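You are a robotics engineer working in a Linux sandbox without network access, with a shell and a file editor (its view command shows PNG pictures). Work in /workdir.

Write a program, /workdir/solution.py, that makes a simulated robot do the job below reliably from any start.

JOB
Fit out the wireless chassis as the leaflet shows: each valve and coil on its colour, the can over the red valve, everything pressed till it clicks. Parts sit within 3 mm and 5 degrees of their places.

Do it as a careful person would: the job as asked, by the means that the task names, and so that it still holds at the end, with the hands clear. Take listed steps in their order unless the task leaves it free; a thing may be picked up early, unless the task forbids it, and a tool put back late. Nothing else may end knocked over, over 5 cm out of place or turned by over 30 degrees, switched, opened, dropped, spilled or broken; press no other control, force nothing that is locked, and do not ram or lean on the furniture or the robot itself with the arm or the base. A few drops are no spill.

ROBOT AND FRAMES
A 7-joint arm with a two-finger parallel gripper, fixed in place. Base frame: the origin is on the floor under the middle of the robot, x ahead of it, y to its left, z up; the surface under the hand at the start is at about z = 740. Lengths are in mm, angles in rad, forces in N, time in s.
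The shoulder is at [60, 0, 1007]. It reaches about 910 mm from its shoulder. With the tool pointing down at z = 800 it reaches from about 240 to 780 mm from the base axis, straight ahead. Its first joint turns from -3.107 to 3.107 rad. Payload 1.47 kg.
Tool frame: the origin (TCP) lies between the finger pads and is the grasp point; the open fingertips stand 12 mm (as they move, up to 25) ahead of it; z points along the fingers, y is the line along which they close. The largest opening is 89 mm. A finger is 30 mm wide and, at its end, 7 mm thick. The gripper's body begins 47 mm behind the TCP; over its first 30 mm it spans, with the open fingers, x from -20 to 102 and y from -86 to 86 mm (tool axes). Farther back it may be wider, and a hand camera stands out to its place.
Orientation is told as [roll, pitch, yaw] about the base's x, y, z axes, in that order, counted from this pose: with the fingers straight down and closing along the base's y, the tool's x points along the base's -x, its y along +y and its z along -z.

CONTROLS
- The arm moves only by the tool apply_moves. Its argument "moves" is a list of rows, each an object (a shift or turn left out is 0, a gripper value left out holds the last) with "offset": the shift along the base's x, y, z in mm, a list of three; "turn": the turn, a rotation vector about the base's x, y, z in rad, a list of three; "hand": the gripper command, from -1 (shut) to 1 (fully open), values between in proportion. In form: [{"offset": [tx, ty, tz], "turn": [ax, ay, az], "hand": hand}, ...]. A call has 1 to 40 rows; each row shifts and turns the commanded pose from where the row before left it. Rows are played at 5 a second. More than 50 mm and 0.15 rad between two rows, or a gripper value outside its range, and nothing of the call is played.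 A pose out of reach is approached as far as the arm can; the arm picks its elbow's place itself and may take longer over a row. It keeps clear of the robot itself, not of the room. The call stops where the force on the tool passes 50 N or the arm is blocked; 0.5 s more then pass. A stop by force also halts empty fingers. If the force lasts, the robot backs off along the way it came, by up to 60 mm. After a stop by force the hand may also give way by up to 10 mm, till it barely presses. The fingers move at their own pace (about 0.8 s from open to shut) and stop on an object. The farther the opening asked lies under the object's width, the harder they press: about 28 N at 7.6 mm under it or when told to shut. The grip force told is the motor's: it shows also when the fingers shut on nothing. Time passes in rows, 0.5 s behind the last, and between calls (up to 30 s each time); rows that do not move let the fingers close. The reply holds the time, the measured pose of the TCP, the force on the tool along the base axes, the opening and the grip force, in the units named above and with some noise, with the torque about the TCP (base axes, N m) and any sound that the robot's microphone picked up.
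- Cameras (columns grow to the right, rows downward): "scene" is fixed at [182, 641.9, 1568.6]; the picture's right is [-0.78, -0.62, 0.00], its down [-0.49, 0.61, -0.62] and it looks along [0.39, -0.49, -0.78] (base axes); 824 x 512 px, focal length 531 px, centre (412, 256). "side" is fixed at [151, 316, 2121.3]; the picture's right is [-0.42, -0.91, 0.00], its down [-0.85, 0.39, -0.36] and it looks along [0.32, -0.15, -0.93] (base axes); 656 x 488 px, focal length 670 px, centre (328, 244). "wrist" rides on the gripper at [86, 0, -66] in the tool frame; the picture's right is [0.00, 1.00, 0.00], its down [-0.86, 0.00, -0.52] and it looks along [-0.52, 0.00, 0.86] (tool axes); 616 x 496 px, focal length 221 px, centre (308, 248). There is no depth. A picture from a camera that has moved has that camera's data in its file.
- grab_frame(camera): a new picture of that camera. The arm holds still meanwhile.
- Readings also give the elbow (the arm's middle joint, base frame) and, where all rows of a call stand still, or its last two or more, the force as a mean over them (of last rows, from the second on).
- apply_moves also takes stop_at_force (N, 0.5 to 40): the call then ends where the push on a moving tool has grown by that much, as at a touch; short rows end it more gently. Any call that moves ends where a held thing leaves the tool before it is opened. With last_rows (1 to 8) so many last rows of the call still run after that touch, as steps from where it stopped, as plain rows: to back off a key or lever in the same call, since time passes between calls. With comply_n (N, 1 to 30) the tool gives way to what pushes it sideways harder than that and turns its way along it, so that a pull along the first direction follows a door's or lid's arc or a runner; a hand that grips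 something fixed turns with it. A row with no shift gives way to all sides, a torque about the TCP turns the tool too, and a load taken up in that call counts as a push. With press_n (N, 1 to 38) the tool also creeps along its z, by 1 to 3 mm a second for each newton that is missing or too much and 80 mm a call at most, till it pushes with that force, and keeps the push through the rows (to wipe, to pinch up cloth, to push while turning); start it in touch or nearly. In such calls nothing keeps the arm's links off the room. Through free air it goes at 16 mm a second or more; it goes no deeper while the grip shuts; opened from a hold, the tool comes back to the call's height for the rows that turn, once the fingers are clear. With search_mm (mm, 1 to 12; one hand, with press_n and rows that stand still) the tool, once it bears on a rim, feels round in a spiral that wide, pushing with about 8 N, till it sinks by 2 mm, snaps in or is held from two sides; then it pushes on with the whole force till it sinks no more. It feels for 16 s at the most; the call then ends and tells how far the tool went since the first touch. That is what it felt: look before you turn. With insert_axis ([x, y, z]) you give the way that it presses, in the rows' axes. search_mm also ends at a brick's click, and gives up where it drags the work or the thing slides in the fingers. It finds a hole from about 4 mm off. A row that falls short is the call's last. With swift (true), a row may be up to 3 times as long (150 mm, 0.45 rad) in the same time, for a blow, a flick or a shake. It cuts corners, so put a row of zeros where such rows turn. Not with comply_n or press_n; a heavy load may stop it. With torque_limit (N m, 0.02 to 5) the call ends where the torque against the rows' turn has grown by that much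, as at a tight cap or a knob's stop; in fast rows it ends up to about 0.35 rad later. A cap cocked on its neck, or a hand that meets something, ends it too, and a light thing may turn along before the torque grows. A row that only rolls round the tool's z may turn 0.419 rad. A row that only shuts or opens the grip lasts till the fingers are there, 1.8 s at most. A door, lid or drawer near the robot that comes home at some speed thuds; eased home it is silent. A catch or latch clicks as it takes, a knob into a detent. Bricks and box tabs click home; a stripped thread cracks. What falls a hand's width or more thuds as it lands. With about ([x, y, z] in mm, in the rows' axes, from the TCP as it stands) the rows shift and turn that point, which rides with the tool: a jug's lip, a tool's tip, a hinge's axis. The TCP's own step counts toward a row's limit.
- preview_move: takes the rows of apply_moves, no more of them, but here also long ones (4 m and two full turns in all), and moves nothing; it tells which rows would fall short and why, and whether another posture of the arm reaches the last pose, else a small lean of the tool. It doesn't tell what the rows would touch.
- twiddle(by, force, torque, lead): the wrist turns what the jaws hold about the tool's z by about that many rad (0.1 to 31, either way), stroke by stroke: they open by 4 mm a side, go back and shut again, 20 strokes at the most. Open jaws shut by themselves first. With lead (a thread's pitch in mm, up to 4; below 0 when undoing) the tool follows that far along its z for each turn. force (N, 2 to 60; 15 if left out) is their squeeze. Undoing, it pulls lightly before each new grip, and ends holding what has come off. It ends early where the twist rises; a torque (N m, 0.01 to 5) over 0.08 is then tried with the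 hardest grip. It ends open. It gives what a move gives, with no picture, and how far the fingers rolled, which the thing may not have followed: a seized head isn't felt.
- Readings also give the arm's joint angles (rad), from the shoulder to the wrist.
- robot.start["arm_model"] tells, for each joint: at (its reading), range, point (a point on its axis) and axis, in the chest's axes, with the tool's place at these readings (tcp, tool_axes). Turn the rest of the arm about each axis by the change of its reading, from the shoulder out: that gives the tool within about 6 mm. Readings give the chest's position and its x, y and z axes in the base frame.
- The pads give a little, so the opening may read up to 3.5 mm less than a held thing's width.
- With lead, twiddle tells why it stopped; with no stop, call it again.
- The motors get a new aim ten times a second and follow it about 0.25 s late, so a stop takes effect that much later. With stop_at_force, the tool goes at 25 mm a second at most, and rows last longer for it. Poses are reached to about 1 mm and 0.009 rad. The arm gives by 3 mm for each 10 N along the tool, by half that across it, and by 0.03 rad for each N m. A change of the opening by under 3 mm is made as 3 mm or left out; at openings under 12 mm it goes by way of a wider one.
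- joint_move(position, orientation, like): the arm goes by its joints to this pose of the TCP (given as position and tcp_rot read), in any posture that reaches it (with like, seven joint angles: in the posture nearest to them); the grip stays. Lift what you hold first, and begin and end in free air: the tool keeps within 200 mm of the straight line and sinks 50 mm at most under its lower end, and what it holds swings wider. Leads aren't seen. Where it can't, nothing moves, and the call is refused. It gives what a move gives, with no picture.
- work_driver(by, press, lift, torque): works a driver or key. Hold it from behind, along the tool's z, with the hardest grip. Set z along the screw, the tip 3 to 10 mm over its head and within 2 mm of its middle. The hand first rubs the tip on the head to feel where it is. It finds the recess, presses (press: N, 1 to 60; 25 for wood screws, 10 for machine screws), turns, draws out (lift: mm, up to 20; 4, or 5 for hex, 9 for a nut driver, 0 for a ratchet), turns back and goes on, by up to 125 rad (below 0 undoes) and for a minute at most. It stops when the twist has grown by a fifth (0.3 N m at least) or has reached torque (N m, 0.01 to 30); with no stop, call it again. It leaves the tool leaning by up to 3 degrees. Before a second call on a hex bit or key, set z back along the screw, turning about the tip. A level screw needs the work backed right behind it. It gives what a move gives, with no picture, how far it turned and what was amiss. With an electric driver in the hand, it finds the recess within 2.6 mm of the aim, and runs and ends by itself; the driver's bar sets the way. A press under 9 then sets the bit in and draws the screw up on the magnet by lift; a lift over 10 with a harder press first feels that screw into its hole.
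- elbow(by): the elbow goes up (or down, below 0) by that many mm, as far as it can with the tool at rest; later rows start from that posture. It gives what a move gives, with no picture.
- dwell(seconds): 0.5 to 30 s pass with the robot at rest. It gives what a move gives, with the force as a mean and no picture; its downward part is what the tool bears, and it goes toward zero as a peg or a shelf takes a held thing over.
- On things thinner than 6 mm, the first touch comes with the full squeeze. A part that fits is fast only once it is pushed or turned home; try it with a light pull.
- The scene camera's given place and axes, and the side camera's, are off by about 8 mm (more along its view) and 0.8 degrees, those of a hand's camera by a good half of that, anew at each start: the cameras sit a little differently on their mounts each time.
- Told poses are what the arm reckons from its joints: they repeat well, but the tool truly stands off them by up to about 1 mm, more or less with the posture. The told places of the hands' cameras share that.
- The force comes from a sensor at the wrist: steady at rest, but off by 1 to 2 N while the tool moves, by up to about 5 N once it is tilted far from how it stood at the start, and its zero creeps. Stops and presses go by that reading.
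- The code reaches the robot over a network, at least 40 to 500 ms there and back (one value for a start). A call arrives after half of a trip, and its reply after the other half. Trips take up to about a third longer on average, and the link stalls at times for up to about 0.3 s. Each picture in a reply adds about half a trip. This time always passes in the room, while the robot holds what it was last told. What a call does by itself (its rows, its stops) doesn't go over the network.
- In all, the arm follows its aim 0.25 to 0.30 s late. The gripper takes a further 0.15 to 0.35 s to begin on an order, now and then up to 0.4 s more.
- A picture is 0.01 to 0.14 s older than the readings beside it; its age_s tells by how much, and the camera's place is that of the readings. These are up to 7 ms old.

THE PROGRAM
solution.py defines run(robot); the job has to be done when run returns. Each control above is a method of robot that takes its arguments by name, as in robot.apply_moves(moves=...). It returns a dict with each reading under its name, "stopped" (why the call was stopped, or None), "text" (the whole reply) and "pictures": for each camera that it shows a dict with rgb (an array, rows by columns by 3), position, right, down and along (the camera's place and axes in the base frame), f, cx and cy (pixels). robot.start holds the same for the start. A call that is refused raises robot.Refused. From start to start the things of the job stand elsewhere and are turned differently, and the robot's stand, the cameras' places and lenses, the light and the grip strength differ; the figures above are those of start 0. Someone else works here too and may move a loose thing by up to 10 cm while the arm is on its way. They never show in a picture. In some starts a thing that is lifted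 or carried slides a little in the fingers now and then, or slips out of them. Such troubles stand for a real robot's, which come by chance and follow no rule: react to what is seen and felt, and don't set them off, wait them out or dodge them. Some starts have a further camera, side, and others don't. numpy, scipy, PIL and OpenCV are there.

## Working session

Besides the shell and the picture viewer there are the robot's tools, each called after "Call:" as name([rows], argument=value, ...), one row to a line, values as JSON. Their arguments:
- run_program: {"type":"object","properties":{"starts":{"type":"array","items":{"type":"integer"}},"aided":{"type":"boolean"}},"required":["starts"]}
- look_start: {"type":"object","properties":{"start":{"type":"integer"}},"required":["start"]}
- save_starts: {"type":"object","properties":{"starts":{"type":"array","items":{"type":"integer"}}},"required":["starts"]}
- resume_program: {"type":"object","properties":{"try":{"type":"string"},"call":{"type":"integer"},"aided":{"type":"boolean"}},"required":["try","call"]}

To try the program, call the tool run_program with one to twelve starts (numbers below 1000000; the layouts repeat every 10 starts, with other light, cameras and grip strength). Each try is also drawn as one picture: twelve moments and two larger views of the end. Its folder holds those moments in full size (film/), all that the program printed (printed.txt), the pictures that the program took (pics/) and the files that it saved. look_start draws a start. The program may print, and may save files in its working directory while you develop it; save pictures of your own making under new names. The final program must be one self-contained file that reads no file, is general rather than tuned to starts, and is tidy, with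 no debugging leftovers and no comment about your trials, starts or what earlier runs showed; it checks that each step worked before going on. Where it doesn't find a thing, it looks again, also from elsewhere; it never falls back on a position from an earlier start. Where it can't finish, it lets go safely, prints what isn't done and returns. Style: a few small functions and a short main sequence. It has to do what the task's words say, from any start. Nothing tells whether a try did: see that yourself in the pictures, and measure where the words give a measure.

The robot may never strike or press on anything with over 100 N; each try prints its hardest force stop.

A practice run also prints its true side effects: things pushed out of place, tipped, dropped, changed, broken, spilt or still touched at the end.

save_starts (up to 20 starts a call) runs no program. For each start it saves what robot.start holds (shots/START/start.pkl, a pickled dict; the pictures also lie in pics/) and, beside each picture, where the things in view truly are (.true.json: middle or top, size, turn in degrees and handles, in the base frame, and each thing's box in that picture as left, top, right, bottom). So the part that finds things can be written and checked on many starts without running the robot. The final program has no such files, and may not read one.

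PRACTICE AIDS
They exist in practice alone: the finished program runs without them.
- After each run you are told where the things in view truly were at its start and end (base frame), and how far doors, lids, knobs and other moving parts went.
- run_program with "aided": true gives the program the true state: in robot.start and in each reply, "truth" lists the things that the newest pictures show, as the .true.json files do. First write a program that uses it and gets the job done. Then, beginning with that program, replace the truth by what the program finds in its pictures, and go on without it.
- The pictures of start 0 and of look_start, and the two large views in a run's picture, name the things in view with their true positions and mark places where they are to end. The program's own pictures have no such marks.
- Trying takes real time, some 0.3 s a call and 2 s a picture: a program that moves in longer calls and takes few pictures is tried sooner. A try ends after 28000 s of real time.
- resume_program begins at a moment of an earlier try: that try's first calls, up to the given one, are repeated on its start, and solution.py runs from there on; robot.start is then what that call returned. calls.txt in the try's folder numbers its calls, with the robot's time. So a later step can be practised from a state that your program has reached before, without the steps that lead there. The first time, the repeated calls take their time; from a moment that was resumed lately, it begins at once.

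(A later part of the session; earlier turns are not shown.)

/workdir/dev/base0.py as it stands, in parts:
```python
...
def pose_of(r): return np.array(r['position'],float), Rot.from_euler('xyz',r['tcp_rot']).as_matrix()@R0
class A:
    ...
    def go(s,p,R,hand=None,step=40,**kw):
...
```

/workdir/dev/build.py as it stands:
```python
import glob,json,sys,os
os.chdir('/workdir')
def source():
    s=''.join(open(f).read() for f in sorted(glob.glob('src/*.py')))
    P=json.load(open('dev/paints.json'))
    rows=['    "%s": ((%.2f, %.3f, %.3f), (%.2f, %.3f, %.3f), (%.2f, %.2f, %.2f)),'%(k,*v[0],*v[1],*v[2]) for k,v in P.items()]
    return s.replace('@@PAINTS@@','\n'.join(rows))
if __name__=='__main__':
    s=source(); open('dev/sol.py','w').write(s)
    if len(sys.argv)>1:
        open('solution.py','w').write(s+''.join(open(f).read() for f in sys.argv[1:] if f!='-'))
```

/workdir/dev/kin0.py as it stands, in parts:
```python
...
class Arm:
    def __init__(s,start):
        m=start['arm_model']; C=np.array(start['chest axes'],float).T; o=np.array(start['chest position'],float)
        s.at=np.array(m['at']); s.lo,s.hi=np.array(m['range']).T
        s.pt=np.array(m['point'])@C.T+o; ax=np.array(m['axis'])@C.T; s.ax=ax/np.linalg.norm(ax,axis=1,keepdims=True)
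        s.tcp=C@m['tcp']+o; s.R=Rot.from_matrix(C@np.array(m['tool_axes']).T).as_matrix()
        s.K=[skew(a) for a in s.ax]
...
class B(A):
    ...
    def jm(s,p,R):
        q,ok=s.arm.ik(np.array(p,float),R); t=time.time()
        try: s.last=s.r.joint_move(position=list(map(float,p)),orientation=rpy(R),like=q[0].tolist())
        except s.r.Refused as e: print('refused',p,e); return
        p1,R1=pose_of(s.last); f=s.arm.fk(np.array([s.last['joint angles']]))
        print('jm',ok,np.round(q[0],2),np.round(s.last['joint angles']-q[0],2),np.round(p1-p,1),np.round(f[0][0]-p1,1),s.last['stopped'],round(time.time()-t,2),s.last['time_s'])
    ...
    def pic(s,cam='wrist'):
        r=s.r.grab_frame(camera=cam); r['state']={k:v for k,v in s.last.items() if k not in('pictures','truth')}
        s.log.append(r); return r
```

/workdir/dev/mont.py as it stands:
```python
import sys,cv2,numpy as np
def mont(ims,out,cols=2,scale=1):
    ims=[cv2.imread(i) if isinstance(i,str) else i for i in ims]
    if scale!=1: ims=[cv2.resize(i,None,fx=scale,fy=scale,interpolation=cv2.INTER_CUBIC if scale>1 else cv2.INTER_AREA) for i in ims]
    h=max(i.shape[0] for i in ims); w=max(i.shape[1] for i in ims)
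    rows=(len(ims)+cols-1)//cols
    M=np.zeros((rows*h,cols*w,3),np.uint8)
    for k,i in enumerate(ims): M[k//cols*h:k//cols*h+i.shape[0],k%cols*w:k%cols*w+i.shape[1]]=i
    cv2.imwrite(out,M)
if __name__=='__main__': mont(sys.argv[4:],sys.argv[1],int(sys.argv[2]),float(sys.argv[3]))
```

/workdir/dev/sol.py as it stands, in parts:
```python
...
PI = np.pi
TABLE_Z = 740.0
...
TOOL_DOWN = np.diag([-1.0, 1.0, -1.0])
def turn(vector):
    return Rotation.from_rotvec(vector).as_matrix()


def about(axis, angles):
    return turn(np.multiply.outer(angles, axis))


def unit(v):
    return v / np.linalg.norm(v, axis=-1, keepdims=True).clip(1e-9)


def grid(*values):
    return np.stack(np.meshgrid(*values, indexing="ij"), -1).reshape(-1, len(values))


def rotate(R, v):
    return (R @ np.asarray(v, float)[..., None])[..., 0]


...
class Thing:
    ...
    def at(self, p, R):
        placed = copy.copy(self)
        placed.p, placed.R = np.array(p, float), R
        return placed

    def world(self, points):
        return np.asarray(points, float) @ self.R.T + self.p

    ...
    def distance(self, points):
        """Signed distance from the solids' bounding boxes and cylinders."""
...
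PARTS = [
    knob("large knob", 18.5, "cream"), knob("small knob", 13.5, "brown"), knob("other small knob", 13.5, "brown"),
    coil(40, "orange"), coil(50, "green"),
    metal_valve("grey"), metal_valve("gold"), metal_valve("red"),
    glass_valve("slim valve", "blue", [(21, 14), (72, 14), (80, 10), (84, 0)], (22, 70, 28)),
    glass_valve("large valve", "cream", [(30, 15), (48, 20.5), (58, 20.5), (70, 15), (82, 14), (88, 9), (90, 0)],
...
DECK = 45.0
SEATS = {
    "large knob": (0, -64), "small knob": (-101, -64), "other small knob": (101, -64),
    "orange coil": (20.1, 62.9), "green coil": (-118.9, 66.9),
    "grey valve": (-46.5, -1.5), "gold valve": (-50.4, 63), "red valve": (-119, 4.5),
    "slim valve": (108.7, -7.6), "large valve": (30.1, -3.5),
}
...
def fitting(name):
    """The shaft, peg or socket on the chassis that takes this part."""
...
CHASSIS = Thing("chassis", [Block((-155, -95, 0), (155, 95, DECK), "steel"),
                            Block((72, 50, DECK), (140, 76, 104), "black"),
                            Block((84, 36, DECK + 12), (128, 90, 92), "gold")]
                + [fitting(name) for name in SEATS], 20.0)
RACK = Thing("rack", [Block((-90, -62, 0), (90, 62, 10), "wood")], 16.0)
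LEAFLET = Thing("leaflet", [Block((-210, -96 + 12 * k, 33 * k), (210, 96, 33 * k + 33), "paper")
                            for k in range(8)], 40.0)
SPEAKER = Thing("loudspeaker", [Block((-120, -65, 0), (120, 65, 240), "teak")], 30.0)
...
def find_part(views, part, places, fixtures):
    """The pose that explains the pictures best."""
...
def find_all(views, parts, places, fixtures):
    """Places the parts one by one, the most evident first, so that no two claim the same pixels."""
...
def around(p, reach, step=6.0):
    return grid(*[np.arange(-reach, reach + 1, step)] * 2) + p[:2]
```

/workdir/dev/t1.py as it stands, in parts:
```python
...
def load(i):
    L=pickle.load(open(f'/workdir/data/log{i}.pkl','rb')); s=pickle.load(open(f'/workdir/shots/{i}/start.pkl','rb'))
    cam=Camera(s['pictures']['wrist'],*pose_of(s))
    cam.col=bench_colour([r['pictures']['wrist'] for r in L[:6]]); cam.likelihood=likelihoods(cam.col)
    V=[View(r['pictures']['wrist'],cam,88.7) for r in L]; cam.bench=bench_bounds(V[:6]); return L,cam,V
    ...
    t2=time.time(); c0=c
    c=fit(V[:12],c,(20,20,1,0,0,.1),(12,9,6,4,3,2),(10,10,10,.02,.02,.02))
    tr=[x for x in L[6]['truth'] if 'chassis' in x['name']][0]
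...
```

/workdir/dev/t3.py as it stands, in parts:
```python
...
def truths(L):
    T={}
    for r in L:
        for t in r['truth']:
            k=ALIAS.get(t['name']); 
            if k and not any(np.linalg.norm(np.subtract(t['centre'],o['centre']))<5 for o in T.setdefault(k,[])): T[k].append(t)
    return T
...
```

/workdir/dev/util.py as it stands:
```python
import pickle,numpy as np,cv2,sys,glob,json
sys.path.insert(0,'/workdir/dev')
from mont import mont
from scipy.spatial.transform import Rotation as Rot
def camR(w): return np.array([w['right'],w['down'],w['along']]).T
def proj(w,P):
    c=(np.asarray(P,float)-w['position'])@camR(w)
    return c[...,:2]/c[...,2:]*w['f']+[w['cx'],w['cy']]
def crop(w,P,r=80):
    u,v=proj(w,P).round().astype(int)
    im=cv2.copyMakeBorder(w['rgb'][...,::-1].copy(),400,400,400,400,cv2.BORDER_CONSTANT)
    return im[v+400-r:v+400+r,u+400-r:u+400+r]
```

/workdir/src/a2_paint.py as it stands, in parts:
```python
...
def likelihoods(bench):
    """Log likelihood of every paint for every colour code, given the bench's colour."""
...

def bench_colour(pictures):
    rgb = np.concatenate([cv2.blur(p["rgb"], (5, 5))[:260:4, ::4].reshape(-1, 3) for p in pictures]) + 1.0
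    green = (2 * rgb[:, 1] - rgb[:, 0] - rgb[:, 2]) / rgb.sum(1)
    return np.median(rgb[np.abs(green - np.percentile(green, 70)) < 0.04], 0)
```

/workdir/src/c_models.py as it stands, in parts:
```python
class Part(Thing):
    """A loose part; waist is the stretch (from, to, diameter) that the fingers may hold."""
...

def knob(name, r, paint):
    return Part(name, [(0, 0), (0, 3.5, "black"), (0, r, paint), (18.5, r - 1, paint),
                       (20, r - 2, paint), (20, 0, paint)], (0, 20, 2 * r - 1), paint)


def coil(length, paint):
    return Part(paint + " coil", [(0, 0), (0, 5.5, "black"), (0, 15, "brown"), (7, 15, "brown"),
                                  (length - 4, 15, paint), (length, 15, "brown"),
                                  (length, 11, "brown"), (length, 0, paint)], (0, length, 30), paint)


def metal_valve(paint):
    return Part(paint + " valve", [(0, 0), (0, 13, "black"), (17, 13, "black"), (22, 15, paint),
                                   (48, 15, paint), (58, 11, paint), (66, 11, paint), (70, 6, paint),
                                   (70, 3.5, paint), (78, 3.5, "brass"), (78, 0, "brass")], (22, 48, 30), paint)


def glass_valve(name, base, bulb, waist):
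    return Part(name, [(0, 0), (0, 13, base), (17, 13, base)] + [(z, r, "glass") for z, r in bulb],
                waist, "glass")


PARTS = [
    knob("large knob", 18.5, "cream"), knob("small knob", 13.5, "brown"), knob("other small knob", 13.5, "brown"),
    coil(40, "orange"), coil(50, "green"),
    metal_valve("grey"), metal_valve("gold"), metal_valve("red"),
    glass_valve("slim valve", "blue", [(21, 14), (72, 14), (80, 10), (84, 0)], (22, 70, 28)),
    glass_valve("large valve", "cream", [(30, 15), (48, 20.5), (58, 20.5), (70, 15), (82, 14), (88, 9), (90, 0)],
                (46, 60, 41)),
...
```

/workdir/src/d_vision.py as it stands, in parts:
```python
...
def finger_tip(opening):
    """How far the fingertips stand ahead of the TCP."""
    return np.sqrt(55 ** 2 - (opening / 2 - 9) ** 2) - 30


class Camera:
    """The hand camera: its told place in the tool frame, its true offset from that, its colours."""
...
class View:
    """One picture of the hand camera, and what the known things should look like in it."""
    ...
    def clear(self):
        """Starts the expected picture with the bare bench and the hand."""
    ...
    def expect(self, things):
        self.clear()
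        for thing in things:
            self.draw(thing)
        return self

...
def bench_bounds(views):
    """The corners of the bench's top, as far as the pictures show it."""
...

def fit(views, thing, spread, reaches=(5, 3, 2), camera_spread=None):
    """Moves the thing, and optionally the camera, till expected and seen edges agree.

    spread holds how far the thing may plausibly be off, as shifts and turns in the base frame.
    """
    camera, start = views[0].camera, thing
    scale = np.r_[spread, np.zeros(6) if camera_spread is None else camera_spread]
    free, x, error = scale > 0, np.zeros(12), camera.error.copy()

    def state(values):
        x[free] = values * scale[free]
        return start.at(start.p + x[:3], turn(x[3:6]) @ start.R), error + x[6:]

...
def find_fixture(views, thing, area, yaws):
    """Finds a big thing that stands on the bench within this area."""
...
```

```bash
cd /workdir; python3 - <<'EOF'
s=open('src/c_models.py').read()
a=s.index('def knob'); b=s.index('def glass_valve')
s=s[:a]+'''def knob(name, r, paint):
    return Part(name, [(0, 0), (0, 3.5, "black"), (0, r, paint), (19, r, paint), (20, r - 0.8, paint),
                       (20, 0, paint)], (0, 20, 2 * r), paint)


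def coil(length, paint):
    return Part(paint + " coil", [(0, 0), (0, 5.7, "black"), (0, 14.6, "brown"), (7, 14.8, "brown"), (7.5, 15.4, paint),
                                  (length - 5, 15.4, paint), (length - 4.5, 14.8, paint), (length, 14.4, "brown"),
                                  (length, 11, "brown"), (length, 0, paint)], (0, length, 30), paint)


def metal_valve(paint):
    return Part(paint + " valve", [(0, 0), (0, 13, "black"), (16.5, 13, "black"), (22, 15.2, paint), (49, 15.2, paint),
                                   (58, 11.3, paint), (66, 10.7, paint), (69.5, 4.2, paint), (78, 4.2, "brass"),
                                   (78, 0, "brass")], (22, 49, 30), paint)


'''+s[b:]
s=s.replace('knob("large knob", 18.5,','knob("large knob", 18.3,').replace('13.5, "brown")','13.4, "brown")')
s=s.replace('[(21, 14), (72, 14), (80, 10), (84, 0)]','[(21, 14.1), (72, 14.1), (80, 10.3), (84, 0)]').replace('[(30, 15), (48, 20.5), (58, 20.5), (70, 15), (82, 14), (88, 9), (90, 0)]','[(30, 15.6), (48, 20.3), (58, 20.3), (70, 15), (82, 13.8), (88, 9), (90, 0)]')
open('src/c_models.py','w').write(s)
EOF
cat dev/base0.py dev/kin0.py > solution.py; cat >> solution.py <<'EOF'
def run(robot):
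    a=B(robot); s=robot.start['pictures']['scene']; e=np.array(s['position'])
    mid=e+620*np.array(s['along']); w=(mid-e)/620
    z=np.array(s['down']); 
    for k,(y,hand) in enumerate(((w,1),(-w,1),(np.cross(z,w),1),(np.cross(z,w),-0.1))):
        R=np.array([np.cross(y,z),y,z]).T; R=Rot.from_matrix(R).as_matrix()
        a.jm(mid+110*z,R)
        if hand<1: a.go(mid+110*z,R,hand=hand); a.go(mid+110*z,R,hand=hand)
        a.pic('scene')
    pickle.dump(a.log,open('log.pkl','wb'))
EOF
```

```text
(no output)
```

Call:
run_program(starts=[4])

```text
start 4: the program ran to its end; ended at 14 s after 10 calls; force stops 0; side effects: none; picture: runs/006_start4/film.png
truly, at the start (base frame, mm): wireless chassis middle [456.0, -7.0, 792.0], turned 9.0 degrees; red radio valve middle [503.0, -278.0, 755.0], turned -150.0 degrees; gold radio valve middle [642.0, -418.0, 755.0], turned -175.0 degrees; grey radio valve middle [693.0, -156.0, 755.0], turned -4.0 degrees; large glass valve middle [530.0, -403.0, 759.0], turned -72.0 degrees; slim glass valve middle [725.0, -42.0, 754.0], turned -43.0 degrees; green tuning coil middle [681.0, 76.0, 755.0], turned -59.0 degrees; orange tuning coil middle [737.0, 330.0, 755.0], turned -134.0 degrees; small control knob middle [719.0, 158.0, 750.0], turned 40.0 degrees; large control knob middle [483.0, 493.0, 750.0], turned 35.0 degrees; small control knob middle [614.0, 248.0, 750.0], turned -176.0 degrees; screening can middle [418.0, 201.0, 762.0], turned 58.0 degrees; valve rack middle [629.0, -289.0, 748.0], turned -90.0 degrees
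truly, at the end (base frame, mm): wireless chassis middle [456.0, -7.0, 792.0], turned 9.0 degrees; red radio valve middle [503.0, -278.0, 755.0], turned -150.0 degrees; gold radio valve middle [642.0, -418.0, 755.0], turned -175.0 degrees; grey radio valve middle [693.0, -156.0, 755.0], turned -4.0 degrees; large glass valve middle [530.0, -403.0, 759.0], turned -72.0 degrees; slim glass valve middle [725.0, -42.0, 754.0], turned -43.0 degrees; green tuning coil middle [681.0, 76.0, 755.0], turned -59.0 degrees; orange tuning coil middle [737.0, 330.0, 755.0], turned -134.0 degrees; small control knob middle [719.0, 158.0, 750.0], turned 40.0 degrees; large control knob middle [483.0, 493.0, 750.0], turned 35.0 degrees; small control knob middle [614.0, 248.0, 750.0], turned -176.0 degrees; screening can middle [418.0, 201.0, 762.0], turned 58.0 degrees
jm [ True] [ 0.53 -0.24 -0.    2.23  0.65  1.61 -0.67] [-0.05  0.    0.05 -0.    0.01  0.01 -0.01] [-0.3  0.1 -0.4] [0.5 0.4 0.6] None 2.47 4.4
jm [ True] [ 0.54 -0.24 -0.    2.23  0.65  1.61  2.48] [-0.03 -0.    0.03  0.    0.01  0.   -0.  ] [ 0.1 -0.3 -0.6] [ 0.1  0.1 -0.2] None 2.26 8.8
jm [ True] [ 0.53 -0.24 -0.    2.23  0.65  1.61  0.9 ] [ 0.01  0.   -0.    0.    0.   -0.   -0.  ] [-0.3 -0.3 -0.3] [-0.5  0.9  0.2] None 1.3 11.4
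jm [ True] [ 0.53 -0.24 -0.    2.23  0.65  1.61  0.9 ] [ 0.  0. -0.  0.  0. -0. -0.] [-0.2 -0.3 -0.2] [0.  0.5 0.1] None 0.41 12.3
go 1 [0.4 0.7 0. ] [ 0.001  0.001 -0.   ] None [] 0.66 13.6
go 1 [-0.1 -0.2  0. ] [ 0.001  0.001 -0.   ] None [] 0.41 14.4
```

```bash
cd /workdir; python3 - <<'EOF'
import sys,glob; sys.path.insert(0,'/workdir/dev')
from util import *
from base0 import pose_of
L=pickle.load(open(sorted(glob.glob('runs/*_start4/log.pkl'))[-1],'rb')); ims=[]
for k,r in enumerate(L):
    w=r['pictures']['scene']; p,R=pose_of(r['state']); print(r['state']['grip_width'],r['state']['joint angles'])
    a,z=np.meshgrid(np.arange(-160,160,.7),np.arange(-340,50,.7))
    m=proj(w,p+a[...,None]*R[:,0 if k<2 else 1]+z[...,None]*R[:,2]).astype(np.float32)
    im=cv2.remap(w['rgb'],m[...,0],m[...,1],cv2.INTER_CUBIC)[...,::-1].copy()
    for x in range(-150,151,50): cv2.line(im,(int((x+160)/.7),0),(int((x+160)/.7),600),(255,255,0))
    for x in range(-300,51,50): cv2.line(im,(0,int((x+340)/.7)),(600,int((x+340)/.7)),(255,255,0)); cv2.putText(im,str(x),(0,int((x+340)/.7)-2),0,.4,(0,0,255))
    ims.append(im)
mont(ims,'v/a.png',4)
EOF
```

```text
88.9 [0.483, -0.243, 0.047, 2.232, 0.66, 1.616, -0.674]
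88.9 [0.503, -0.244, 0.028, 2.236, 0.656, 1.611, 2.471]
88.9 [0.541, -0.243, -0.003, 2.234, 0.651, 1.609, 0.902]
39.5 [0.539, -0.243, -0.003, 2.234, 0.651, 1.609, 0.904]
```

View /workdir/v/a.png

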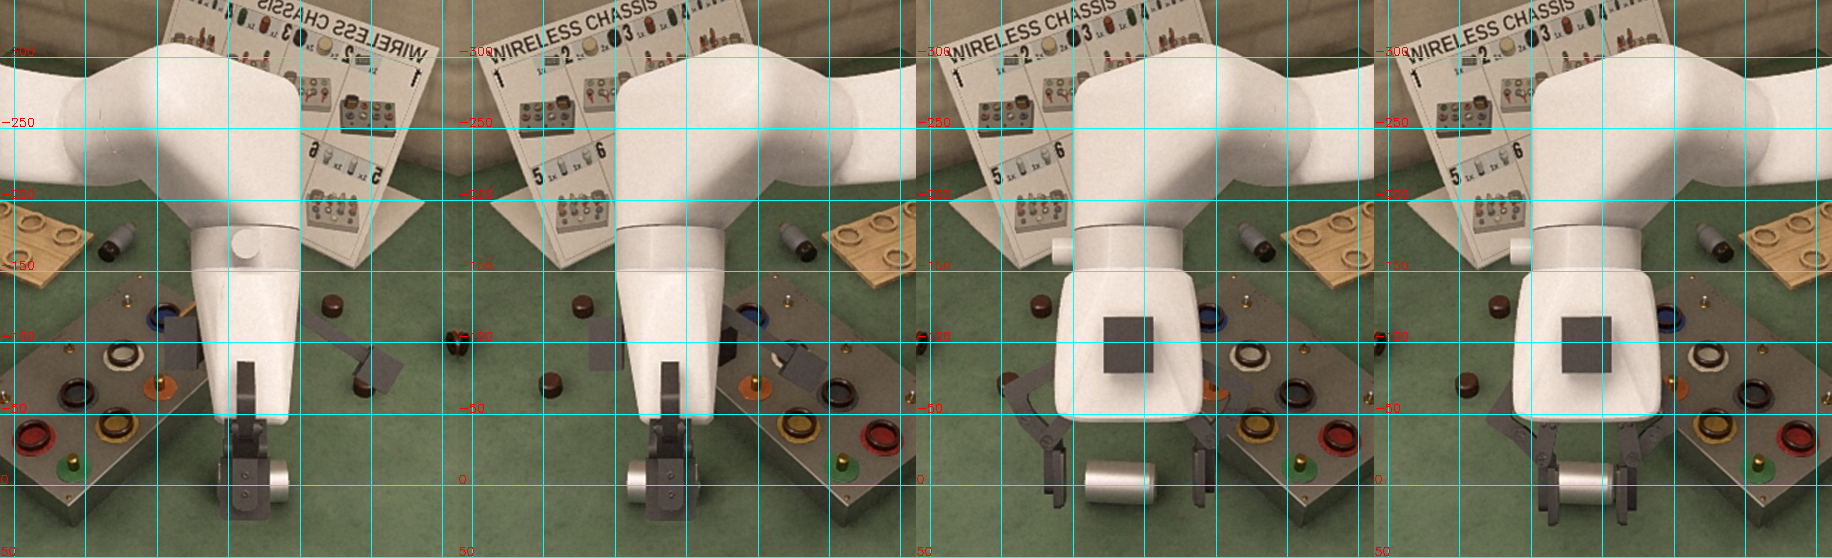

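```bash
cd /workdir; python3 - <<'EOF'
s=open('src/d_vision.py').read()
s=s.replace('''def fit(views, thing, spread, reaches=(5, 3, 2), camera_spread=None):''','''def fit(views, thing, spread, reaches=(5, 3, 2), frame=np.eye(3), camera_spread=None):''')
s=s.replace("as shifts and turns in the base frame.","as shifts and turns along the frame's axes.")
s=s.replace("start.at(start.p + x[:3], turn(x[3:6]) @ start.R)","start.at(start.p + frame @ x[:3], turn(frame @ x[3:6]) @ start.R)")
open('src/d_vision.py','w').write(s)
s=open('dev/t1.py').read()
s=s.replace("(12,9,6,4,3,2),(10,","(12,9,6,4,3,2),camera_spread=(10,")
open('dev/t1.py','w').write(s)
EOF
cat > src/f_arm.py <<'EOF'

# ---------------------------------------------------------------- arm

class Arm:
    """Kinematics for many postures at once."""

    def __init__(self, start):
        model, chest, origin = start["arm_model"], np.array(start["chest axes"]).T, start["chest position"]
        self.at = np.array(model["at"])
        self.low, self.high = np.array(model["range"]).T + [[0.15], [-0.15]]
        self.high[[3, 5]] = 2.85, 2.2
        self.points, self.axes = np.array(model["point"]) @ chest.T + origin, unit(np.array(model["axis"]) @ chest.T)
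        self.p = chest @ model["tcp"] + origin
        self.R = Rotation.from_matrix(chest @ np.array(model["tool_axes"]).T).as_matrix()

    def forward(self, q):
        """Tool positions and axes, and the joints' points and axes."""
        R, shift, points, axes = np.eye(3)[None], np.zeros((len(q), 3)), [], []
        for point, axis, angle in zip(self.points, self.axes, (q - self.at).T):
            points.append(R @ point + shift)
            R = R @ about(axis, angle)
            axes.append(R @ axis)
            shift = points[-1] - R @ point
        return R @ self.p + shift, R @ self.R, np.stack(points, 1), np.stack(axes, 1)

    def offset(self, p):
        return (p - self.points[0])[..., :2]

    def radius(self, p):
        return np.linalg.norm(self.offset(p), axis=-1)

    def bearing(self, p):
        return np.arctan2(*self.offset(p).T[::-1])

    def inverse(self, p, R, q=None):
        """Elbow-up postures for these poses, and whether they reach them."""
        if q is None:
            q = np.tile([0, 0.3, 0, 1.6, 0, 1.2, 0.0], (len(p), 1))
            q[:, 0] = self.bearing(p)
            rest = self.forward(q)[1].swapaxes(1, 2) @ R
            q[:, 6] = np.arctan2(rest[:, 1, 0] - rest[:, 0, 1], rest[:, 0, 0] + rest[:, 1, 1])
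        for k in range(24):
            tcp, axes, points, hinges = self.forward(q)
            error = np.hstack([(p - tcp) / 300, Rotation.from_matrix(R @ axes.swapaxes(1, 2)).as_rotvec()])
            Jt = np.concatenate([np.cross(hinges, tcp[:, None] - points) / 300, hinges], 2)
            J, pull = Jt.swapaxes(1, 2), -0.5 * q * np.eye(7)[2] * (k < 18)
            step = pull + rotate(Jt @ np.linalg.inv(J @ Jt + 1e-3 * np.eye(6)), error - rotate(J, pull))
            q = np.clip(q + step / (np.abs(step).max(1, keepdims=True) / 0.4).clip(1), self.low, self.high)
        return q, (np.linalg.norm(error, axis=1) < 0.003) & (q[:, 3] > 0.45)

    def balls(self, q):
        """Centres and radii of balls that cover the wrist, forearm and elbow."""
        points, axes = self.forward(q)[2:]
        forearm = points[:, 4, None] - axes[:, 4, None] * np.arange(0, 350, 68)[:, None]
        return np.concatenate([forearm, points[:, 3, None]], 1), np.array([58, 52, 50, 50, 55, 60, 70])


def finger_balls(opening):
    """Rows of (x, y, z, radius) in the tool frame that cover the fingers and their links."""
    tip, w = finger_tip(opening), opening / 2
    one = [(x, w + 3.5, tip - z, 4) for x in (-11.8, -4, 4, 11.8) for z in (3.2, 12, 22, 33)]
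    one += [(0, w + y, tip - z, r) for y, z, r in ((7, 16, 8), (7, 28, 8), (8, 39, 11), (15, 49, 14), (28, 60, 13), (38, 72, 13))]
    return np.vstack([one, np.multiply(one, [1, -1, 1, 1])])


BODY_BALLS = np.array([(x, y, -54, 8) for x in (-14, 5, 23) for y in (-44, -22, 0, 22, 44)]
                      + [(4, y, -76, 29) for y in (-26, 0, 26)]
                      + [(0, y, z, r) for y in (-17, 17) for z, r in ((-105, 36), (-140, 39))]
                      + [(0, 0, z, 46) for z in (-170, -215, -260)] + [(-42, 0, -99, 28), (58, 0, -104, 14)], float)


def part_balls(part):
    reach = max(part.length / 2 - part.radius, 0)
    centres = part.world(np.outer(np.linspace(-reach, reach, 5), Z))
    return np.column_stack([centres, np.full(5, part.radius * 1.25)])


def place_balls(balls, p, R):
    return p[:, None] + balls[:, :3] @ R.swapaxes(1, 2), balls[:, 3]


def gaps(centres, radii, things):
    """For each row of balls, the least gap to the things."""
    gap = np.full(len(centres), np.inf)
    for thing in things:
        size = max(np.linalg.norm(np.abs(s.middle) + s.half) for s in thing.solids)
        near = np.linalg.norm(centres - thing.p, axis=-1) - radii < size + 45
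        apart = np.full(near.shape, np.inf)
        apart[near] = thing.distance(centres[near])
        gap = np.minimum(gap, (apart - radii).min(1))
    return gap

EOF
cat > src/g_cell.py <<'EOF'

class Setback(Exception):
    """A step did not work out, and has to be begun again from a fresh look."""


class Cell:
    """The robot, and what is known of the things round it."""

    def __init__(self, robot):
        self.robot, self.arm = robot, Arm(robot.start)
        self.read(robot.start)
        self.camera = Camera(robot.start["pictures"]["wrist"], self.p, self.R)
        self.fixtures, self.parts, self.clicked = {}, {}, set()
        self.held = None

    def read(self, reply):
        self.p, self.R = np.array(reply["position"], float), Rotation.from_euler("xyz", reply["tcp_rot"]).as_matrix() @ TOOL_DOWN
        self.q, self.opening = np.array(reply["joint angles"], float), reply["grip_width"]
        self.force, self.stopped = np.array(reply["wrist_force"], float), reply["stopped"]
        self.heard = str(reply.get("sound", ""))
        extra = {k: v for k, v in reply.items() if k not in KNOWN_KEYS}  #dbg
        if extra or self.stopped: note("   reply", self.stopped, extra)  #dbg
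        self.truth = reply.get("truth")  #dbg
        self.reply = reply  #dbg

    def things(self, but=None):
        return [t for t in (*self.fixtures.values(), *self.parts.values()) if t.name != but]

    def lens(self):
        """The hand camera's true place and axes in the tool frame."""
        camera = self.camera
        return camera.p + camera.R @ camera.error[:3], camera.R @ turn(camera.error[3:])

    def hand_balls(self, opening):
        eye, axes = self.lens()
        return np.vstack([finger_balls(opening), BODY_BALLS, [*(eye - 13 * axes[:, 2]), 22]])

    def room(self, centres, radii, but=None):
        """For each row of balls, the gap to the things and the bench's sides, and that to its top."""
        gap = gaps(centres, radii, self.things(but))
        if self.camera.bench is not None:
            (_, right), (_, left) = self.camera.bench
            gap = np.minimum(gap, (np.minimum(centres[..., 1] - right, left - centres[..., 1]) + 40 - radii).min(1))
        return gap, (centres[..., 2] - radii).min(1) - TABLE_Z

    def photo(self):
        reply = self.robot.grab_frame(camera="wrist")
        self.truth = reply.get("truth")  #dbg
        return View(reply["pictures"]["wrist"], self.camera, self.opening)

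    def play(self, rows, **options):
        try:
            self.read(self.robot.apply_moves(moves=rows, **options))
        except self.robot.Refused as refusal:
            raise Setback(f"a move was refused: {refusal}")
        self.check_hold()

    def check_hold(self):
        if self.held is not None and self.opening < 0.5 * self.held.waist[2]:
            name, self.held = self.held.name, None
            raise Setback(f"the {name} slipped out of the fingers")

    def slide(self, p, R=None, step=20.0, **options):
        """Moves the tool along a straight line."""
        shift = p - self.p
        spin = Rotation.from_matrix((self.R if R is None else R) @ self.R.T).as_rotvec()
        n = int(np.clip(np.ceil(max(np.linalg.norm(shift) / step, np.linalg.norm(spin) / 0.1)), 1, 40))
        self.play([{"offset": (shift / n).tolist(), "turn": (spin / n).tolist()}] * n, **options)

    def set_opening(self, opening):
        self.play([{"hand": float(np.clip(opening / 44.3 - 1, -1, 1))}, {}])

    def clear_way(self, start, end):
        """Whether the arm, hand and load stay clear of everything between two postures."""
        share = np.linspace(0, 1, 4 + int(np.abs(end - start).max() / 0.04))[1:-1]
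        q = start + share[:, None] * (end - start)
        balls = self.hand_balls(self.opening)
        if self.held is not None:
            balls = np.vstack([balls, part_balls(self.held)])
        p, R = self.arm.forward(q)[:2]
        but = self.held and self.held.name
        gap = np.min([*self.room(*place_balls(balls, p, R), but), *self.room(*self.arm.balls(q), but)], 0)
        from_ends = np.minimum(share, 1 - share) * np.abs(end - start).max()
        return (gap > np.minimum(35, 2 + 100 * from_ends)).all()

    def route(self, goal):
        """Postures that lead to the goal without touching anything, or None."""
        ends = np.array([self.q, goal])
        p, R = self.arm.forward(ends)[:2]
        ways = [[goal]]
        for rise in (70, 140, 240):
            inward = np.c_[unit(self.arm.offset(p)), [0, 0]] * (self.arm.radius(p)[:, None] > 600) * rise / 2
            (first, last), reached = self.arm.inverse(p + rise * Z - inward, R, ends)
            ways += [[first, goal]] * int(reached[0]) + [[last, goal]] * int(reached[1]) + [[first, last, goal]] * int(reached.all())
        first, last = (np.r_[q[0], -0.2, 0, 1.9, 0, 1.2, q[6]] for q in ends)
        ways += [[first, goal], [last, goal], [first, last, goal]]
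        return next((way for way in ways if all(map(self.clear_way, [self.q] + way, way))), None)

    def travel(self, goal):
        """Goes to a posture; False if there is no way there."""
        way = self.route(goal)
        if way is None or len(way) > 1: note("   route", way and len(way))  #dbg
        for q in way or []:
            p, R = (a[0] for a in self.arm.forward(q[None])[:2])
            angles = Rotation.from_matrix(R @ TOOL_DOWN).as_euler("xyz")
            try:
                self.read(self.robot.joint_move(position=p.tolist(), orientation=angles.tolist(), like=q.tolist()))
            except self.robot.Refused as refusal:
                note("   refused", q.round(2), refusal)  #dbg
                return False
            self.check_hold()
            if np.abs(self.q - q).max() > 0.4: note("   posture differs", q.round(2), self.q)  #dbg
            if np.linalg.norm(self.p - p) > 8:
                raise Setback("the arm was stopped on its way")
        return way is not None

EOF
cat > src/h_look.py <<'EOF'

# ---------------------------------------------------------------- looking

def aimed(cell, target, distance, yaw, lean):
    """Tool poses that have the target well in the hand camera's picture; yaw 0 puts the camera outward."""
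    R = about(Z, cell.arm.bearing(target) + PI + yaw) @ about(Y, lean) @ TOOL_DOWN
    eye, axes = cell.lens()
    sight = R @ axes @ about(X, 0.3) @ Z
    return target - np.asarray(distance)[..., None] * sight - R @ eye, R, sight


def shoot(cell, target, distance, yaw, lean):
    """One picture from just this direction, as a list that is empty if the arm can't get there."""
    p, R, _ = aimed(cell, target, distance, yaw, lean)
    q, reached = cell.arm.inverse(p[None], R[None])
    return [cell.photo()] if reached[0] and cell.travel(q[0]) else []


def sweep(cell, height=400.0):
    """Pictures of the whole bench."""
    views = []
    stops = [(430, -0.75), (680, -0.5), (680, 0.05), (680, 0.6), (430, 0.8), (430, 0.0)]
    for radius, bearing in stops:
        target = cell.arm.points[0] * [1, 1, 0] + about(Z, bearing) @ X * radius + Z * TABLE_Z
        views += shoot(cell, target, height, 0.0, 0.3)
    return views


def close_views(cell, target, name, distance=195.0, count=2):
    """Pictures of a place from well differing, unobstructed directions."""
    distances, yaws, leans = grid([distance, 1.3 * distance], np.radians(np.arange(-150, 151, 30)), np.arange(-0.5, 1.0, 0.2)).T
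    p, R, sight = aimed(cell, target, distances, yaws, leans)
    q, usable = cell.arm.inverse(p, R)
    usable &= np.min([*cell.room(*place_balls(cell.hand_balls(cell.opening), p, R)), *cell.room(*cell.arm.balls(q))], 0) > 25
    line = target - sight[:, None] * np.arange(25, 160, 15)[:, None]
    cost = (distances - distance) / 25 + 3 * (gaps(line, 12.0, cell.things(name)) < 0) + 6 * (sight[:, 2] + 0.8).clip(0)
    views = []
    while len(views) < count and usable.any():
        k = np.where(usable, cost + 0.7 * np.abs(q - cell.q).max(1), np.inf).argmin()
        usable[k] = False
        if cell.travel(q[k]):
            views.append(cell.photo())
            cost += 40 * (sight @ sight[k] - 0.72).clip(0)
    return views


def calibrate(cell, views):
    """Finds the chassis, and with it where the hand camera truly sits."""
    for view in views:
        view.clear()
    chassis = find_fixture(views, CHASSIS, ((300, -400), (780, 400)), np.arange(36) * PI / 18)
    cell.fixtures["chassis"] = chassis
    close = []
    for yaw, lean in ((0, 0.2), (1.5, -0.15), (1.5, 0.65), (2.7, 0.2), (-1.5, 0.65), (-1.5, -0.15)):
        close += shoot(cell, chassis.world(Z * DECK), 260.0, yaw, lean)
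    views = views + [view.clear() for view in close]
    chassis = fit(views, chassis, (20, 20, 1, 0, 0, 0.1), (14, 10, 7, 5, 3, 2, 2), camera_spread=(10, 10, 10, 0.02, 0.02, 0.02))
    note("calibrated", cell.camera.error.round(3), chassis.p.round(1), chassis.agreed, len(views))  #dbg
    if len(close) < 4 or chassis.agreed < 250 * len(views):
        raise Setback("the chassis was not made out")
    cell.fixtures["chassis"] = chassis


def find_fixtures(cell, views):
    wanted = ((LEAFLET, ((780, -400), (1060, 400)), np.radians(np.arange(-130, -49, 10))),
              (SPEAKER, ((800, -750), (1060, 750)), np.radians(np.arange(-130, -49, 10))),
              (RACK, ((300, -600), (850, 600)), np.radians(np.arange(0, 180, 10))))
    for thing, area, yaws in wanted:
        for view in views:
            view.expect(cell.things(thing.name))
        cell.fixtures[thing.name] = find_fixture(views, thing, area, yaws)


def find_loose(cell, views):
    """Finds all parts that are not yet on their seats."""
    loose = [part for part in PARTS if part.name not in cell.clicked]
    for part in loose:
        cell.parts.pop(part.name, None)
    for view in views:
        view.expect(cell.things())
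    (x0, y0), (x1, y1) = cell.camera.bench
    places = grid(np.arange(x0 + 10, min(x1, 960), 8.0), np.arange(y0 + 10, y1 - 10, 8.0))
    found = find_all(views, loose, places, list(cell.fixtures.values()))
    cell.parts.update({name: part for name, part in found.items() if convincing(part)})
    for part in found.values(): report(cell, "survey", part)  #dbg


def convincing(part):
    return part.pixels > 150 and part.total > 1.5 * part.pixels


def survey(cell):
    """Calibrates the camera and finds everything."""
    cell.set_opening(89)
    views = sweep(cell)
    views += shoot(cell, np.array([850.0, 330.0, TABLE_Z + 60]), 480.0, 2.2, -0.45)
    views += shoot(cell, np.array([850.0, -330.0, TABLE_Z + 60]), 480.0, -2.2, -0.45)
    cell.camera.likelihood = likelihoods(bench_colour(views[:6]))
    cell.camera.bench = bench_bounds(views)
    for view in views:
        view.clear()
    find_fixtures(cell, views)
    calibrate(cell, views)
    find_fixtures(cell, views)
    note("fixtures", cell.camera.bench.ravel(), [(t.name, t.p.round(), np.degrees(np.arctan2(t.R[1, 0], t.R[0, 0])).round()) for t in cell.fixtures.values()])  #dbg
    find_loose(cell, views)


def locate(cell, name):
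    """Takes a close look at a part, and searches more and more widely if it isn't where it was."""
    cell.set_opening(89)
    for attempt in range(4):
        if name in cell.parts:
            last = cell.parts[name]
            views = [view.expect(cell.things(name)) for view in close_views(cell, last.p, name)]
            for reach in (24, 130) if views else ():
                part = find_part(views, last, around(last.p, reach), list(cell.fixtures.values()))
                report(cell, f"look{reach}", part)  #dbg
                if convincing(part):
                    cell.parts[name] = part
                    if np.linalg.norm(part.p - last.p) < 30:
                        return part
                    break
            else:
                del cell.parts[name]
        if name not in cell.parts:
            find_loose(cell, sweep(cell, 400.0 - 30 * attempt))
    raise Setback(f"the {name} is not to be seen")

EOF
python3 - <<'EOF'
s=open('/workdir/src/a2_paint.py').read()
s=s.replace('''def bench_colour(pictures):
    rgb = np.concatenate([cv2.blur(p["rgb"], (5, 5))[:260:4, ::4].reshape(-1, 3) for p in pictures]) + 1.0''','''def bench_colour(views):
    rgb = np.concatenate([cv2.blur(view.rgb, (5, 5))[:260:4, ::4].reshape(-1, 3) for view in views]) + 1.0''')
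open('/workdir/src/a2_paint.py','w').write(s)
s=open('/workdir/dev/t1.py').read()
s=s.replace("bench_colour([r['pictures']['wrist'] for r in L[:6]])","bench_colour([View(r['pictures']['wrist'],cam,88.7) for r in L[:6]])")
open('/workdir/dev/t1.py','w').write(s)
EOF
cat > src/i_plan.py <<'EOF'

# ---------------------------------------------------------------- planning

BACK_OFF = 65.0


def seat_pose(cell, name):
    """Where a part's middle is to end, and how far it goes over or into its fitting."""
    part = next(part for part in PARTS if part.name == name)
    floor, depth = {"knob": (2.0, 12.0), "coil": (0.8, 17.6), "valve": (1.2, 9.3), "can": (0.8, 9.7)}[name.split()[-1]]
    where = SEATS["red valve" if name == "can" else name]
    return cell.fixtures["chassis"].world([*where, DECK + floor + part.length / 2]), depth


def grips(part, slants):
    """Ways to hold a part: the tool's place and axes in the part's frame, and how secure each is.

    A slant of 0 holds it from its top; above 0 the part's top leans toward the camera.
    """
    low, high, width = part.waist
    stations = np.linspace(low, high, 7)[1:-1] - part.length / 2
    slant, station, bite = grid(slants, stations, (2, 5, 8, 12, 16)).T
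    R = about(Y, slant) @ TOOL_DOWN
    p = station[:, None] * Z - R[:, :, 2] * (finger_tip(width) - bite)[:, None]
    axis = np.outer(np.linspace(low, high, 25) - part.length / 2, Z)
    local = (axis - p[:, None]) @ R
    on_pad = (np.abs(local[..., 0]) < 14) & (np.abs(local[..., 2] - finger_tip(width) + 19) < 18)
    contact = on_pad.mean(1) * (high - low)
    off_middle = np.abs(on_pad @ axis[:, 2]) / on_pad.sum(1).clip(1)
    deep = (finger_tip(width) - local[..., 2]).clip(0, 12) * on_pad
    palm = part.at(np.zeros(3), np.eye(3)).distance(place_balls(BODY_BALLS, p, R)[0]) - BODY_BALLS[:, 3]
    keep = (contact >= 11) & (palm.min(1) > 8) & (deep.max(1) > 5)
    merit = contact.clip(0, 24) / 8 + deep.sum(1) / on_pad.sum(1).clip(1) / 4 - off_middle / 20
    return p[keep], R[keep], slant[keep], merit[keep]


def hand_room(cell, part, p, R, spare):
    """The hand's least gap to the things and to the bench, as it comes in open and closes."""
    width = part.waist[2]
    balls = np.vstack([cell.hand_balls(width + spare), finger_balls(width)])
    gap, height = cell.room(*place_balls(balls, p, R), part.name)
    for back in (20, 42, BACK_OFF):
        gap = np.minimum(gap, cell.room(*place_balls(cell.hand_balls(width + spare), p - back * R[:, :, 2], R), part.name)[0])
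    return gap, height


def reachable(cell, p, R):
    """Postures a little before these poses, and whether the arm can go in and up again from there."""
    q, fine = cell.arm.inverse(p, R)
    lifted = cell.arm.inverse(p + 50 * Z, R, q)[1]
    before, backed = cell.arm.inverse(p - BACK_OFF * R[:, :, 2], R, q)
    return before, fine & lifted & backed & (np.min(cell.room(*cell.arm.balls(q)), 0) > 15)


def pick_options(cell, part, slants, count=150):
    """Feasible grasps of a part where it is, best first."""
    p, R, slant, merit = grips(part, slants)
    if abs(part.R[2, 2]) > 0.7:
        rolls = about(Z, np.arange(24) * PI / 12)
    else:
        top = part.R.T @ Z
        rolls = about(Z, np.arctan2(top[1], top[0]) + grid((0, PI), (-0.35, -0.18, 0, 0.18, 0.35)).sum(1))
    g, k = grid(np.arange(len(p)), np.arange(len(rolls))).T
    axes = part.R @ rolls[k] @ R[g]
    places = part.world(rotate(rolls[k], p[g]))
    lowest = (place_balls(finger_balls(part.waist[2] + 16), places, axes)[0][..., 2].min(1) - 4) - TABLE_Z
    keep = (axes[:, 2, 2] < -0.3) & (lowest > 1.5)
    g, axes, places = g[keep], axes[keep], places[keep]
    options = []
    for spare, penalty in ((18, 0.0), (9, 1.0)) if len(g) else ():
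        gap, height = hand_room(cell, part, places, axes, spare)
        body = cell.room(*place_balls(cell.hand_balls(0)[-len(BODY_BALLS) - 1:], places, axes), part.name)[1]
        score = (merit[g] + gap.clip(None, 10) / 4 + height.clip(None, 4) / 3 + body.clip(None, 20) / 10
                 - 4 * np.abs(axes[:, 2, 1]) - penalty)
        free = np.nonzero((gap > 1) & (height > 1.5) & (body > 6))[0]
        kinds = {}
        for i in free[np.argsort(-score[free])]:
            kinds.setdefault(tuple(axes[i].round(2).flat), []).append(i)
        best = np.array([i for kind in kinds.values() for i in kind[:2]], int)[:count * 2]
        if len(best):
            q, fine = reachable(cell, places[best], axes[best])
            options += [dict(p=places[i], R=axes[i], q=posture, spare=spare, slant=slant[g[i]], score=score[i])
                        for i, posture in zip(best[fine], q[fine])]
    return sorted(options, key=lambda option: -option["score"])


def in_tool(part, p, R):
    return part.at(R.T @ (part.p - p), R.T @ part.R)


def in_base(held, p, R):
    return held.at(p + R @ held.p, R @ held.R)


def carrying(held, middles, attitudes):
    """Tool poses that bring a held part to these poses."""
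    R = attitudes @ held.R.T
    return middles - R @ held.p, R


def level(held):
    """The held part with its own axes turned so that its y is as near the tool's y as can be."""
    axis = held.R[:, 2]
    side = unit(Y - axis * axis[1])
    return held.at(held.p, np.column_stack([np.cross(side, axis), side, axis]))


def drop_options(cell, held, upright, near, q):
    """Feasible poses to set a held part down on a clear spot, standing or lying, best first."""
    held = level(held)
    (x0, y0), (x1, y1) = cell.camera.bench
    spots = grid(np.arange(x0 + 90, 760, 30.0), np.arange(y0 + 110, y1 - 110, 30.0), [TABLE_Z + 10])
    spots = spots[(cell.arm.radius(spots) > 340) & (cell.arm.radius(spots) < 640)]
    free = np.min([thing.distance(spots) for thing in cell.things(held.name)], 0) - held.length / 2 * (not upright)
    merit = free.clip(None, 110) / 25 - np.linalg.norm(spots - near, axis=1) / 200 - np.abs(cell.arm.radius(spots) - 500) / 150
    best = np.argsort(-np.where(free > 45, merit, -np.inf))[:60]
    spots[:, 2] = TABLE_Z + (held.length / 2 if upright else held.radius)
    lie = about(Y, -PI / 2 * np.sign(held.R[2, 0]) * (not upright))
    spot, yaw = grid(best, np.arange(12)).T
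    p, R = carrying(held, spots[spot], about(Z, yaw * PI / 6) @ lie)
    gap, height = hand_room(cell, held, p, R, 30)
    body = cell.room(*place_balls(cell.hand_balls(0)[-len(BODY_BALLS) - 1:], p, R), held.name)[1]
    score = merit[spot] + gap.clip(None, 40) / 15
    keep = np.nonzero((gap > 14) & (height > 1.5) & (body > 10) & (free[spot] > 45))[0]
    keep = keep[np.argsort(-score[keep])][:250]
    if not len(keep):
        return []
    fine = reachable(cell, p[keep], R[keep])[1]
    above, reached = cell.arm.inverse(p[keep] + 50 * Z, R[keep])
    score = score[keep] - 0.4 * np.abs(above - q).max(1) - 0.5 * np.abs(above[:, 4])
    return [dict(p=p[keep[i]], R=R[keep[i]], q=above[i]) for i in np.argsort(-score) if fine[i] and reached[i]]


def seat_options(cell, held, q):
    """Feasible poses that have a held part on its seat, best first."""
    middle, depth = seat_pose(cell, held.name)
    p, R = carrying(level(held), middle, about(Z, np.arange(36) * PI / 18))
    gap = hand_room(cell, held, p, R, 10)[0]
    hover = p + (depth + HOVER + (70 if held.name == "can" else 0)) * Z
    above, reached = cell.arm.inverse(hover, R)
    score = gap.clip(None, 12) / 3 - 0.3 * np.abs(above - q).max(1) - 2 * (np.abs(above[:, 6]) - 2.3).clip(0)
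    fine = reached & reachable(cell, p, R)[1] & (gap > 1)
    return [dict(p=p[i], R=R[i], q=above[i], gap=gap[i]) for i in np.argsort(-score) if fine[i]]


HOVER = 14.0


def plan(cell, part):
    """Grasps for the next step with a part, and whether that is to seat, stand or lay it."""
    if part.R[2, 2] > 0.9:
        options = [option for option in pick_options(cell, part, [0.0])[:12]
                   if seat_options(cell, in_tool(part, option["p"], option["R"]), option["q"])]
        if options:
            return options, "seat"
    for goal, slants in (("stand", np.radians([-45, -35, -20, 0, 20, 35, 50, 58, 65, 72])),
                         ("lay", np.radians(np.r_[-150:-20:15, 60:151:15]))):
        options, verdicts = [], {}
        for option in pick_options(cell, part, slants):
            held = in_tool(part, option["p"], option["R"])
            key = tuple(np.r_[held.p, option["slant"]].round(1))
            if key not in verdicts and len(verdicts) < 12:
                verdicts[key] = bool(drop_options(cell, held, goal == "stand", part.p, option["q"]))
            if verdicts.get(key):
                options.append(option)
            if len(options) == 3:
                break
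        if options:
            return options, goal
    raise Setback(f"there is no way to take hold of the {part.name}")

EOF
cat > src/a3_dbg.py <<'EOF'
import time as _time  #dbg
_T0 = _time.time()  #dbg
KNOWN_KEYS = {"stopped", "text", "time_s", "position", "tcp_rot", "wrist_force", "moment", "grip_width", "finger_force", "joint angles", "elbow", "chest position", "chest axes", "truth", "pictures", "arm_model", "joints allow a turn about the tool's z of"}  #dbg
def note(*a): print("%4.0f" % (_time.time() - _T0), *a, flush=True)  #dbg
_ALIAS = {'large control knob':'large knob','small control knob':'small knob','orange tuning coil':'orange coil','green tuning coil':'green coil','grey radio valve':'grey valve','gold radio valve':'gold valve','red radio valve':'red valve','slim glass valve':'slim valve','large glass valve':'large valve','screening can':'can'}  #dbg
def true_of(cell, name, p):  #dbg
    ts = [t for t in cell.truth or [] if _ALIAS.get(t["name"]) == name.replace("other ", "")]  #dbg
    return min(ts, key=lambda t: np.linalg.norm(p - t["centre"])) if ts else None  #dbg
def report(cell, tag, part):  #dbg
    t = true_of(cell, part.name, part.p)  #dbg
    note(" ", tag, part.name, part.p.round(1), "tilt %.0f az %.0f" % (np.degrees(np.arccos(part.R[2, 2].clip(-1, 1))), np.degrees(np.arctan2(part.R[1, 2], part.R[0, 2]))), "q %.1f px %d edges %d" % (getattr(part, "total", 0) / max(getattr(part, "pixels", 0), 1), getattr(part, "pixels", 0), getattr(part, "agreed", 0)), "| err %s tilt %s" % ((part.p - t["centre"]).round(1), t["tilt"]) if t else "")  #dbg
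EOF
cat > dev/t6.py <<'EOF'
from t3 import *
class Fake:
    class Refused(Exception): pass
def fake_cell(i):
    s=pickle.load(open(f'/workdir/shots/{i}/start.pkl','rb')); r=Fake(); r.start=s; cell=Cell(r)
    L,cam,V=load(i); _,_,cam.error=pickle.load(open(f'data/cal{i}.pkl','rb')); cell.camera=cam; T=truths(L)
    fx,G=pickle.load(open(f'data/fit{i}.pkl','rb')); FX={t.name:t for t in (CHASSIS,RACK,LEAFLET,SPEAKER)}
    cell.fixtures['chassis']=CHASSIS.at(*fx['chassis'])
    for n in ('rack','leaflet','loudspeaker'):
        t=T[n][0]; cell.fixtures[n]=FX[n].at(t['centre'][:2]+[740],about(Z,np.radians(t['yaw'])))
    for p in PARTS: cell.parts[p.name]=p.at(*G[p.name])
    return cell
if __name__=='__main__':
  for i in map(int,sys.argv[1:]):
    cell=fake_cell(i); o=f'{i}:'
    for p in PARTS:
        t=time.time(); part=cell.parts[p.name]
        if 'knob' in p.name: part=part.at(np.r_[part.p[:2],750],np.eye(3))
        try:
            opts,goal=plan(cell,part); b=opts[0]
            o+=f' {p.name[:8]} {goal} {np.degrees(b["slant"]):.0f} s{b["score"]:.1f} sp{b["spare"]} {time.time()-t:.0f}s |'
        except Setback as e: o+=f' {p.name} FAIL {part.p.round()}|'
        cell.parts[p.name]=p.at(seat_pose(cell,p.name)[0],np.eye(3))
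    print(o,flush=True)
EOF
python3 dev/build.py; cd dev; export OMP_NUM_THREADS=1 OPENBLAS_NUM_THREADS=1; (python3 t3.py 10 11 12 13 14 > /tmp/a.txt 2>&1 & python3 t3.py 15 16 17 18 19 > /tmp/b.txt 2>&1; wait); cat /tmp/a.txt /tmp/b.txt | grep -v leaflet
```

```text
    can [1. 1. 2.] 3.7 [-0.6  0.2  0.2] 90 90 dot -1.0 q 4.81 4.71
    small knob [-1.  1.  1.] 3.9 [-0.6  0.  -1.5] 4 0 dot 1.0 q 3.85 3.78
  q  5.5 5.5 4.8 7.8 6.1 5.1 4.8 3.6 3.8 4.0 5.7
    can [1. 1. 0.] 4.9 [0.9 0.4 0. ] 90 90 dot 1.0 q 5.15 5.11
  q  5.2 7.8 6.3 5.4 5.1 5.8 5.2 5.8 5.5 4.5 4.0
    can [0. 2. 1.] 4.7 [ 0.2 -0.5  1.2] 90 90 dot -1.0 q 4.38 4.29
    other small knob [ 1. -1.  1.] 4.2 [-0.2 -0.  -1.1] 8 0 dot 0.19 q 4.62 4.31
  q  5.3 5.0 4.4 7.4 6.4 5.0 5.6 5.7 5.2 4.7 4.6
    can [-1. -0.  2.] 5.1 [-1.7  0.  -0.4] 90 90 dot 1.0 q 5.57 5.52
    other small knob [0. 0. 1.] 4.5 [-0.1 -0.1 -0.2] 3 0 dot 1.0 q 3.98 3.93
  q  5.2 7.2 5.6 5.8 5.4 5.4 4.8 5.5 4.8 4.2 4.0
    can [-1.  1.  1.] 4.6 [-0.   2.5  3.6] 92 90 dot 1.0 q 4.62 4.58
    small knob [-0.  0.  1.] 4.0 [-0.4 -0.3 -0.7] 4 0 dot 0.99 q 4.11 4.06
  q  4.6 5.3 6.0 5.2 5.6 5.0 5.5 6.8 4.1 4.5 5.4
    can [-1.  2.  5.] 4.6 [0.5 1.8 1.1] 90 90 dot 1.0 q 4.63 4.62
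    orange coil [1. 1. 3.] 4.7 [0.2 0.7 2.6] 89 90 dot 1.0 q 5.45 5.29
  q  5.3 4.6 5.6 5.9 5.3 5.2 5.0 5.5 8.0 4.7 4.6
    small knob [1. 1. 1.] 4.1 [-0.3 -0.3  1.1] 8 0 dot 0.99 q 4.67 4.35
    other small knob [0. 1. 0.] 3.7 [ 0.2  0.4 -0.3] 2 0 dot 0.99 q 3.99 3.93
  q  5.0 7.8 5.1 5.0 6.1 5.0 5.6 5.0 5.1 4.7 4.0
    small knob [1. 1. 1.] 3.8 [ 1.1  0.2 -0.7] 3 0 dot 1.0 q 3.84 3.78
    other small knob [1. 1. 1.] 3.9 [ 0.5  0.  -0.3] 4 0 dot 0.99 q 3.92 3.88
  q  5.1 5.3 6.1 7.3 5.0 5.1 4.9 5.6 5.6 3.8 3.9
    can [-0. -0.  2.] 5.1 [-1.1 -0.3  0.5] 91 90 dot 1.0 q 5.07 5.06
    small knob [1. 1. 1.] 4.2 [-0.2  0.5  1.2] 1 0 dot 1.0 q 4.11 4.03
    other small knob [0. 1. 2.] 4.3 [-0.3  0.1  1.5] 5 0 dot 0.99 q 4.69 4.42
  q  5.1 5.6 6.3 7.6 5.2 5.1 5.3 5.7 5.6 4.1 4.7
    large valve [ 2. -2.  1.] 5.3 [ 1.6 -1.5 -1.2] 86 82 dot 1.0 q 5.14 3.21
    gold valve [ 2. -1.  3.] 4.1 [ 0.4 -1.1  2.3] 91 90 dot 1.0 q 5.07 3.52
    red valve [ 1. -1.  3.] 3.6 [ 0.6 -0.9  2.3] 89 90 dot 1.0 q 5.13 3.55
    other small knob [ 1. -0.  1.] 3.9 [ 0.1 -0.7  1.4] 4 0 dot 0.97 q 4.78 4.49
  q  4.7 5.2 6.3 5.1 6.1 5.4 5.1 5.1 5.4 4.2 4.8
```

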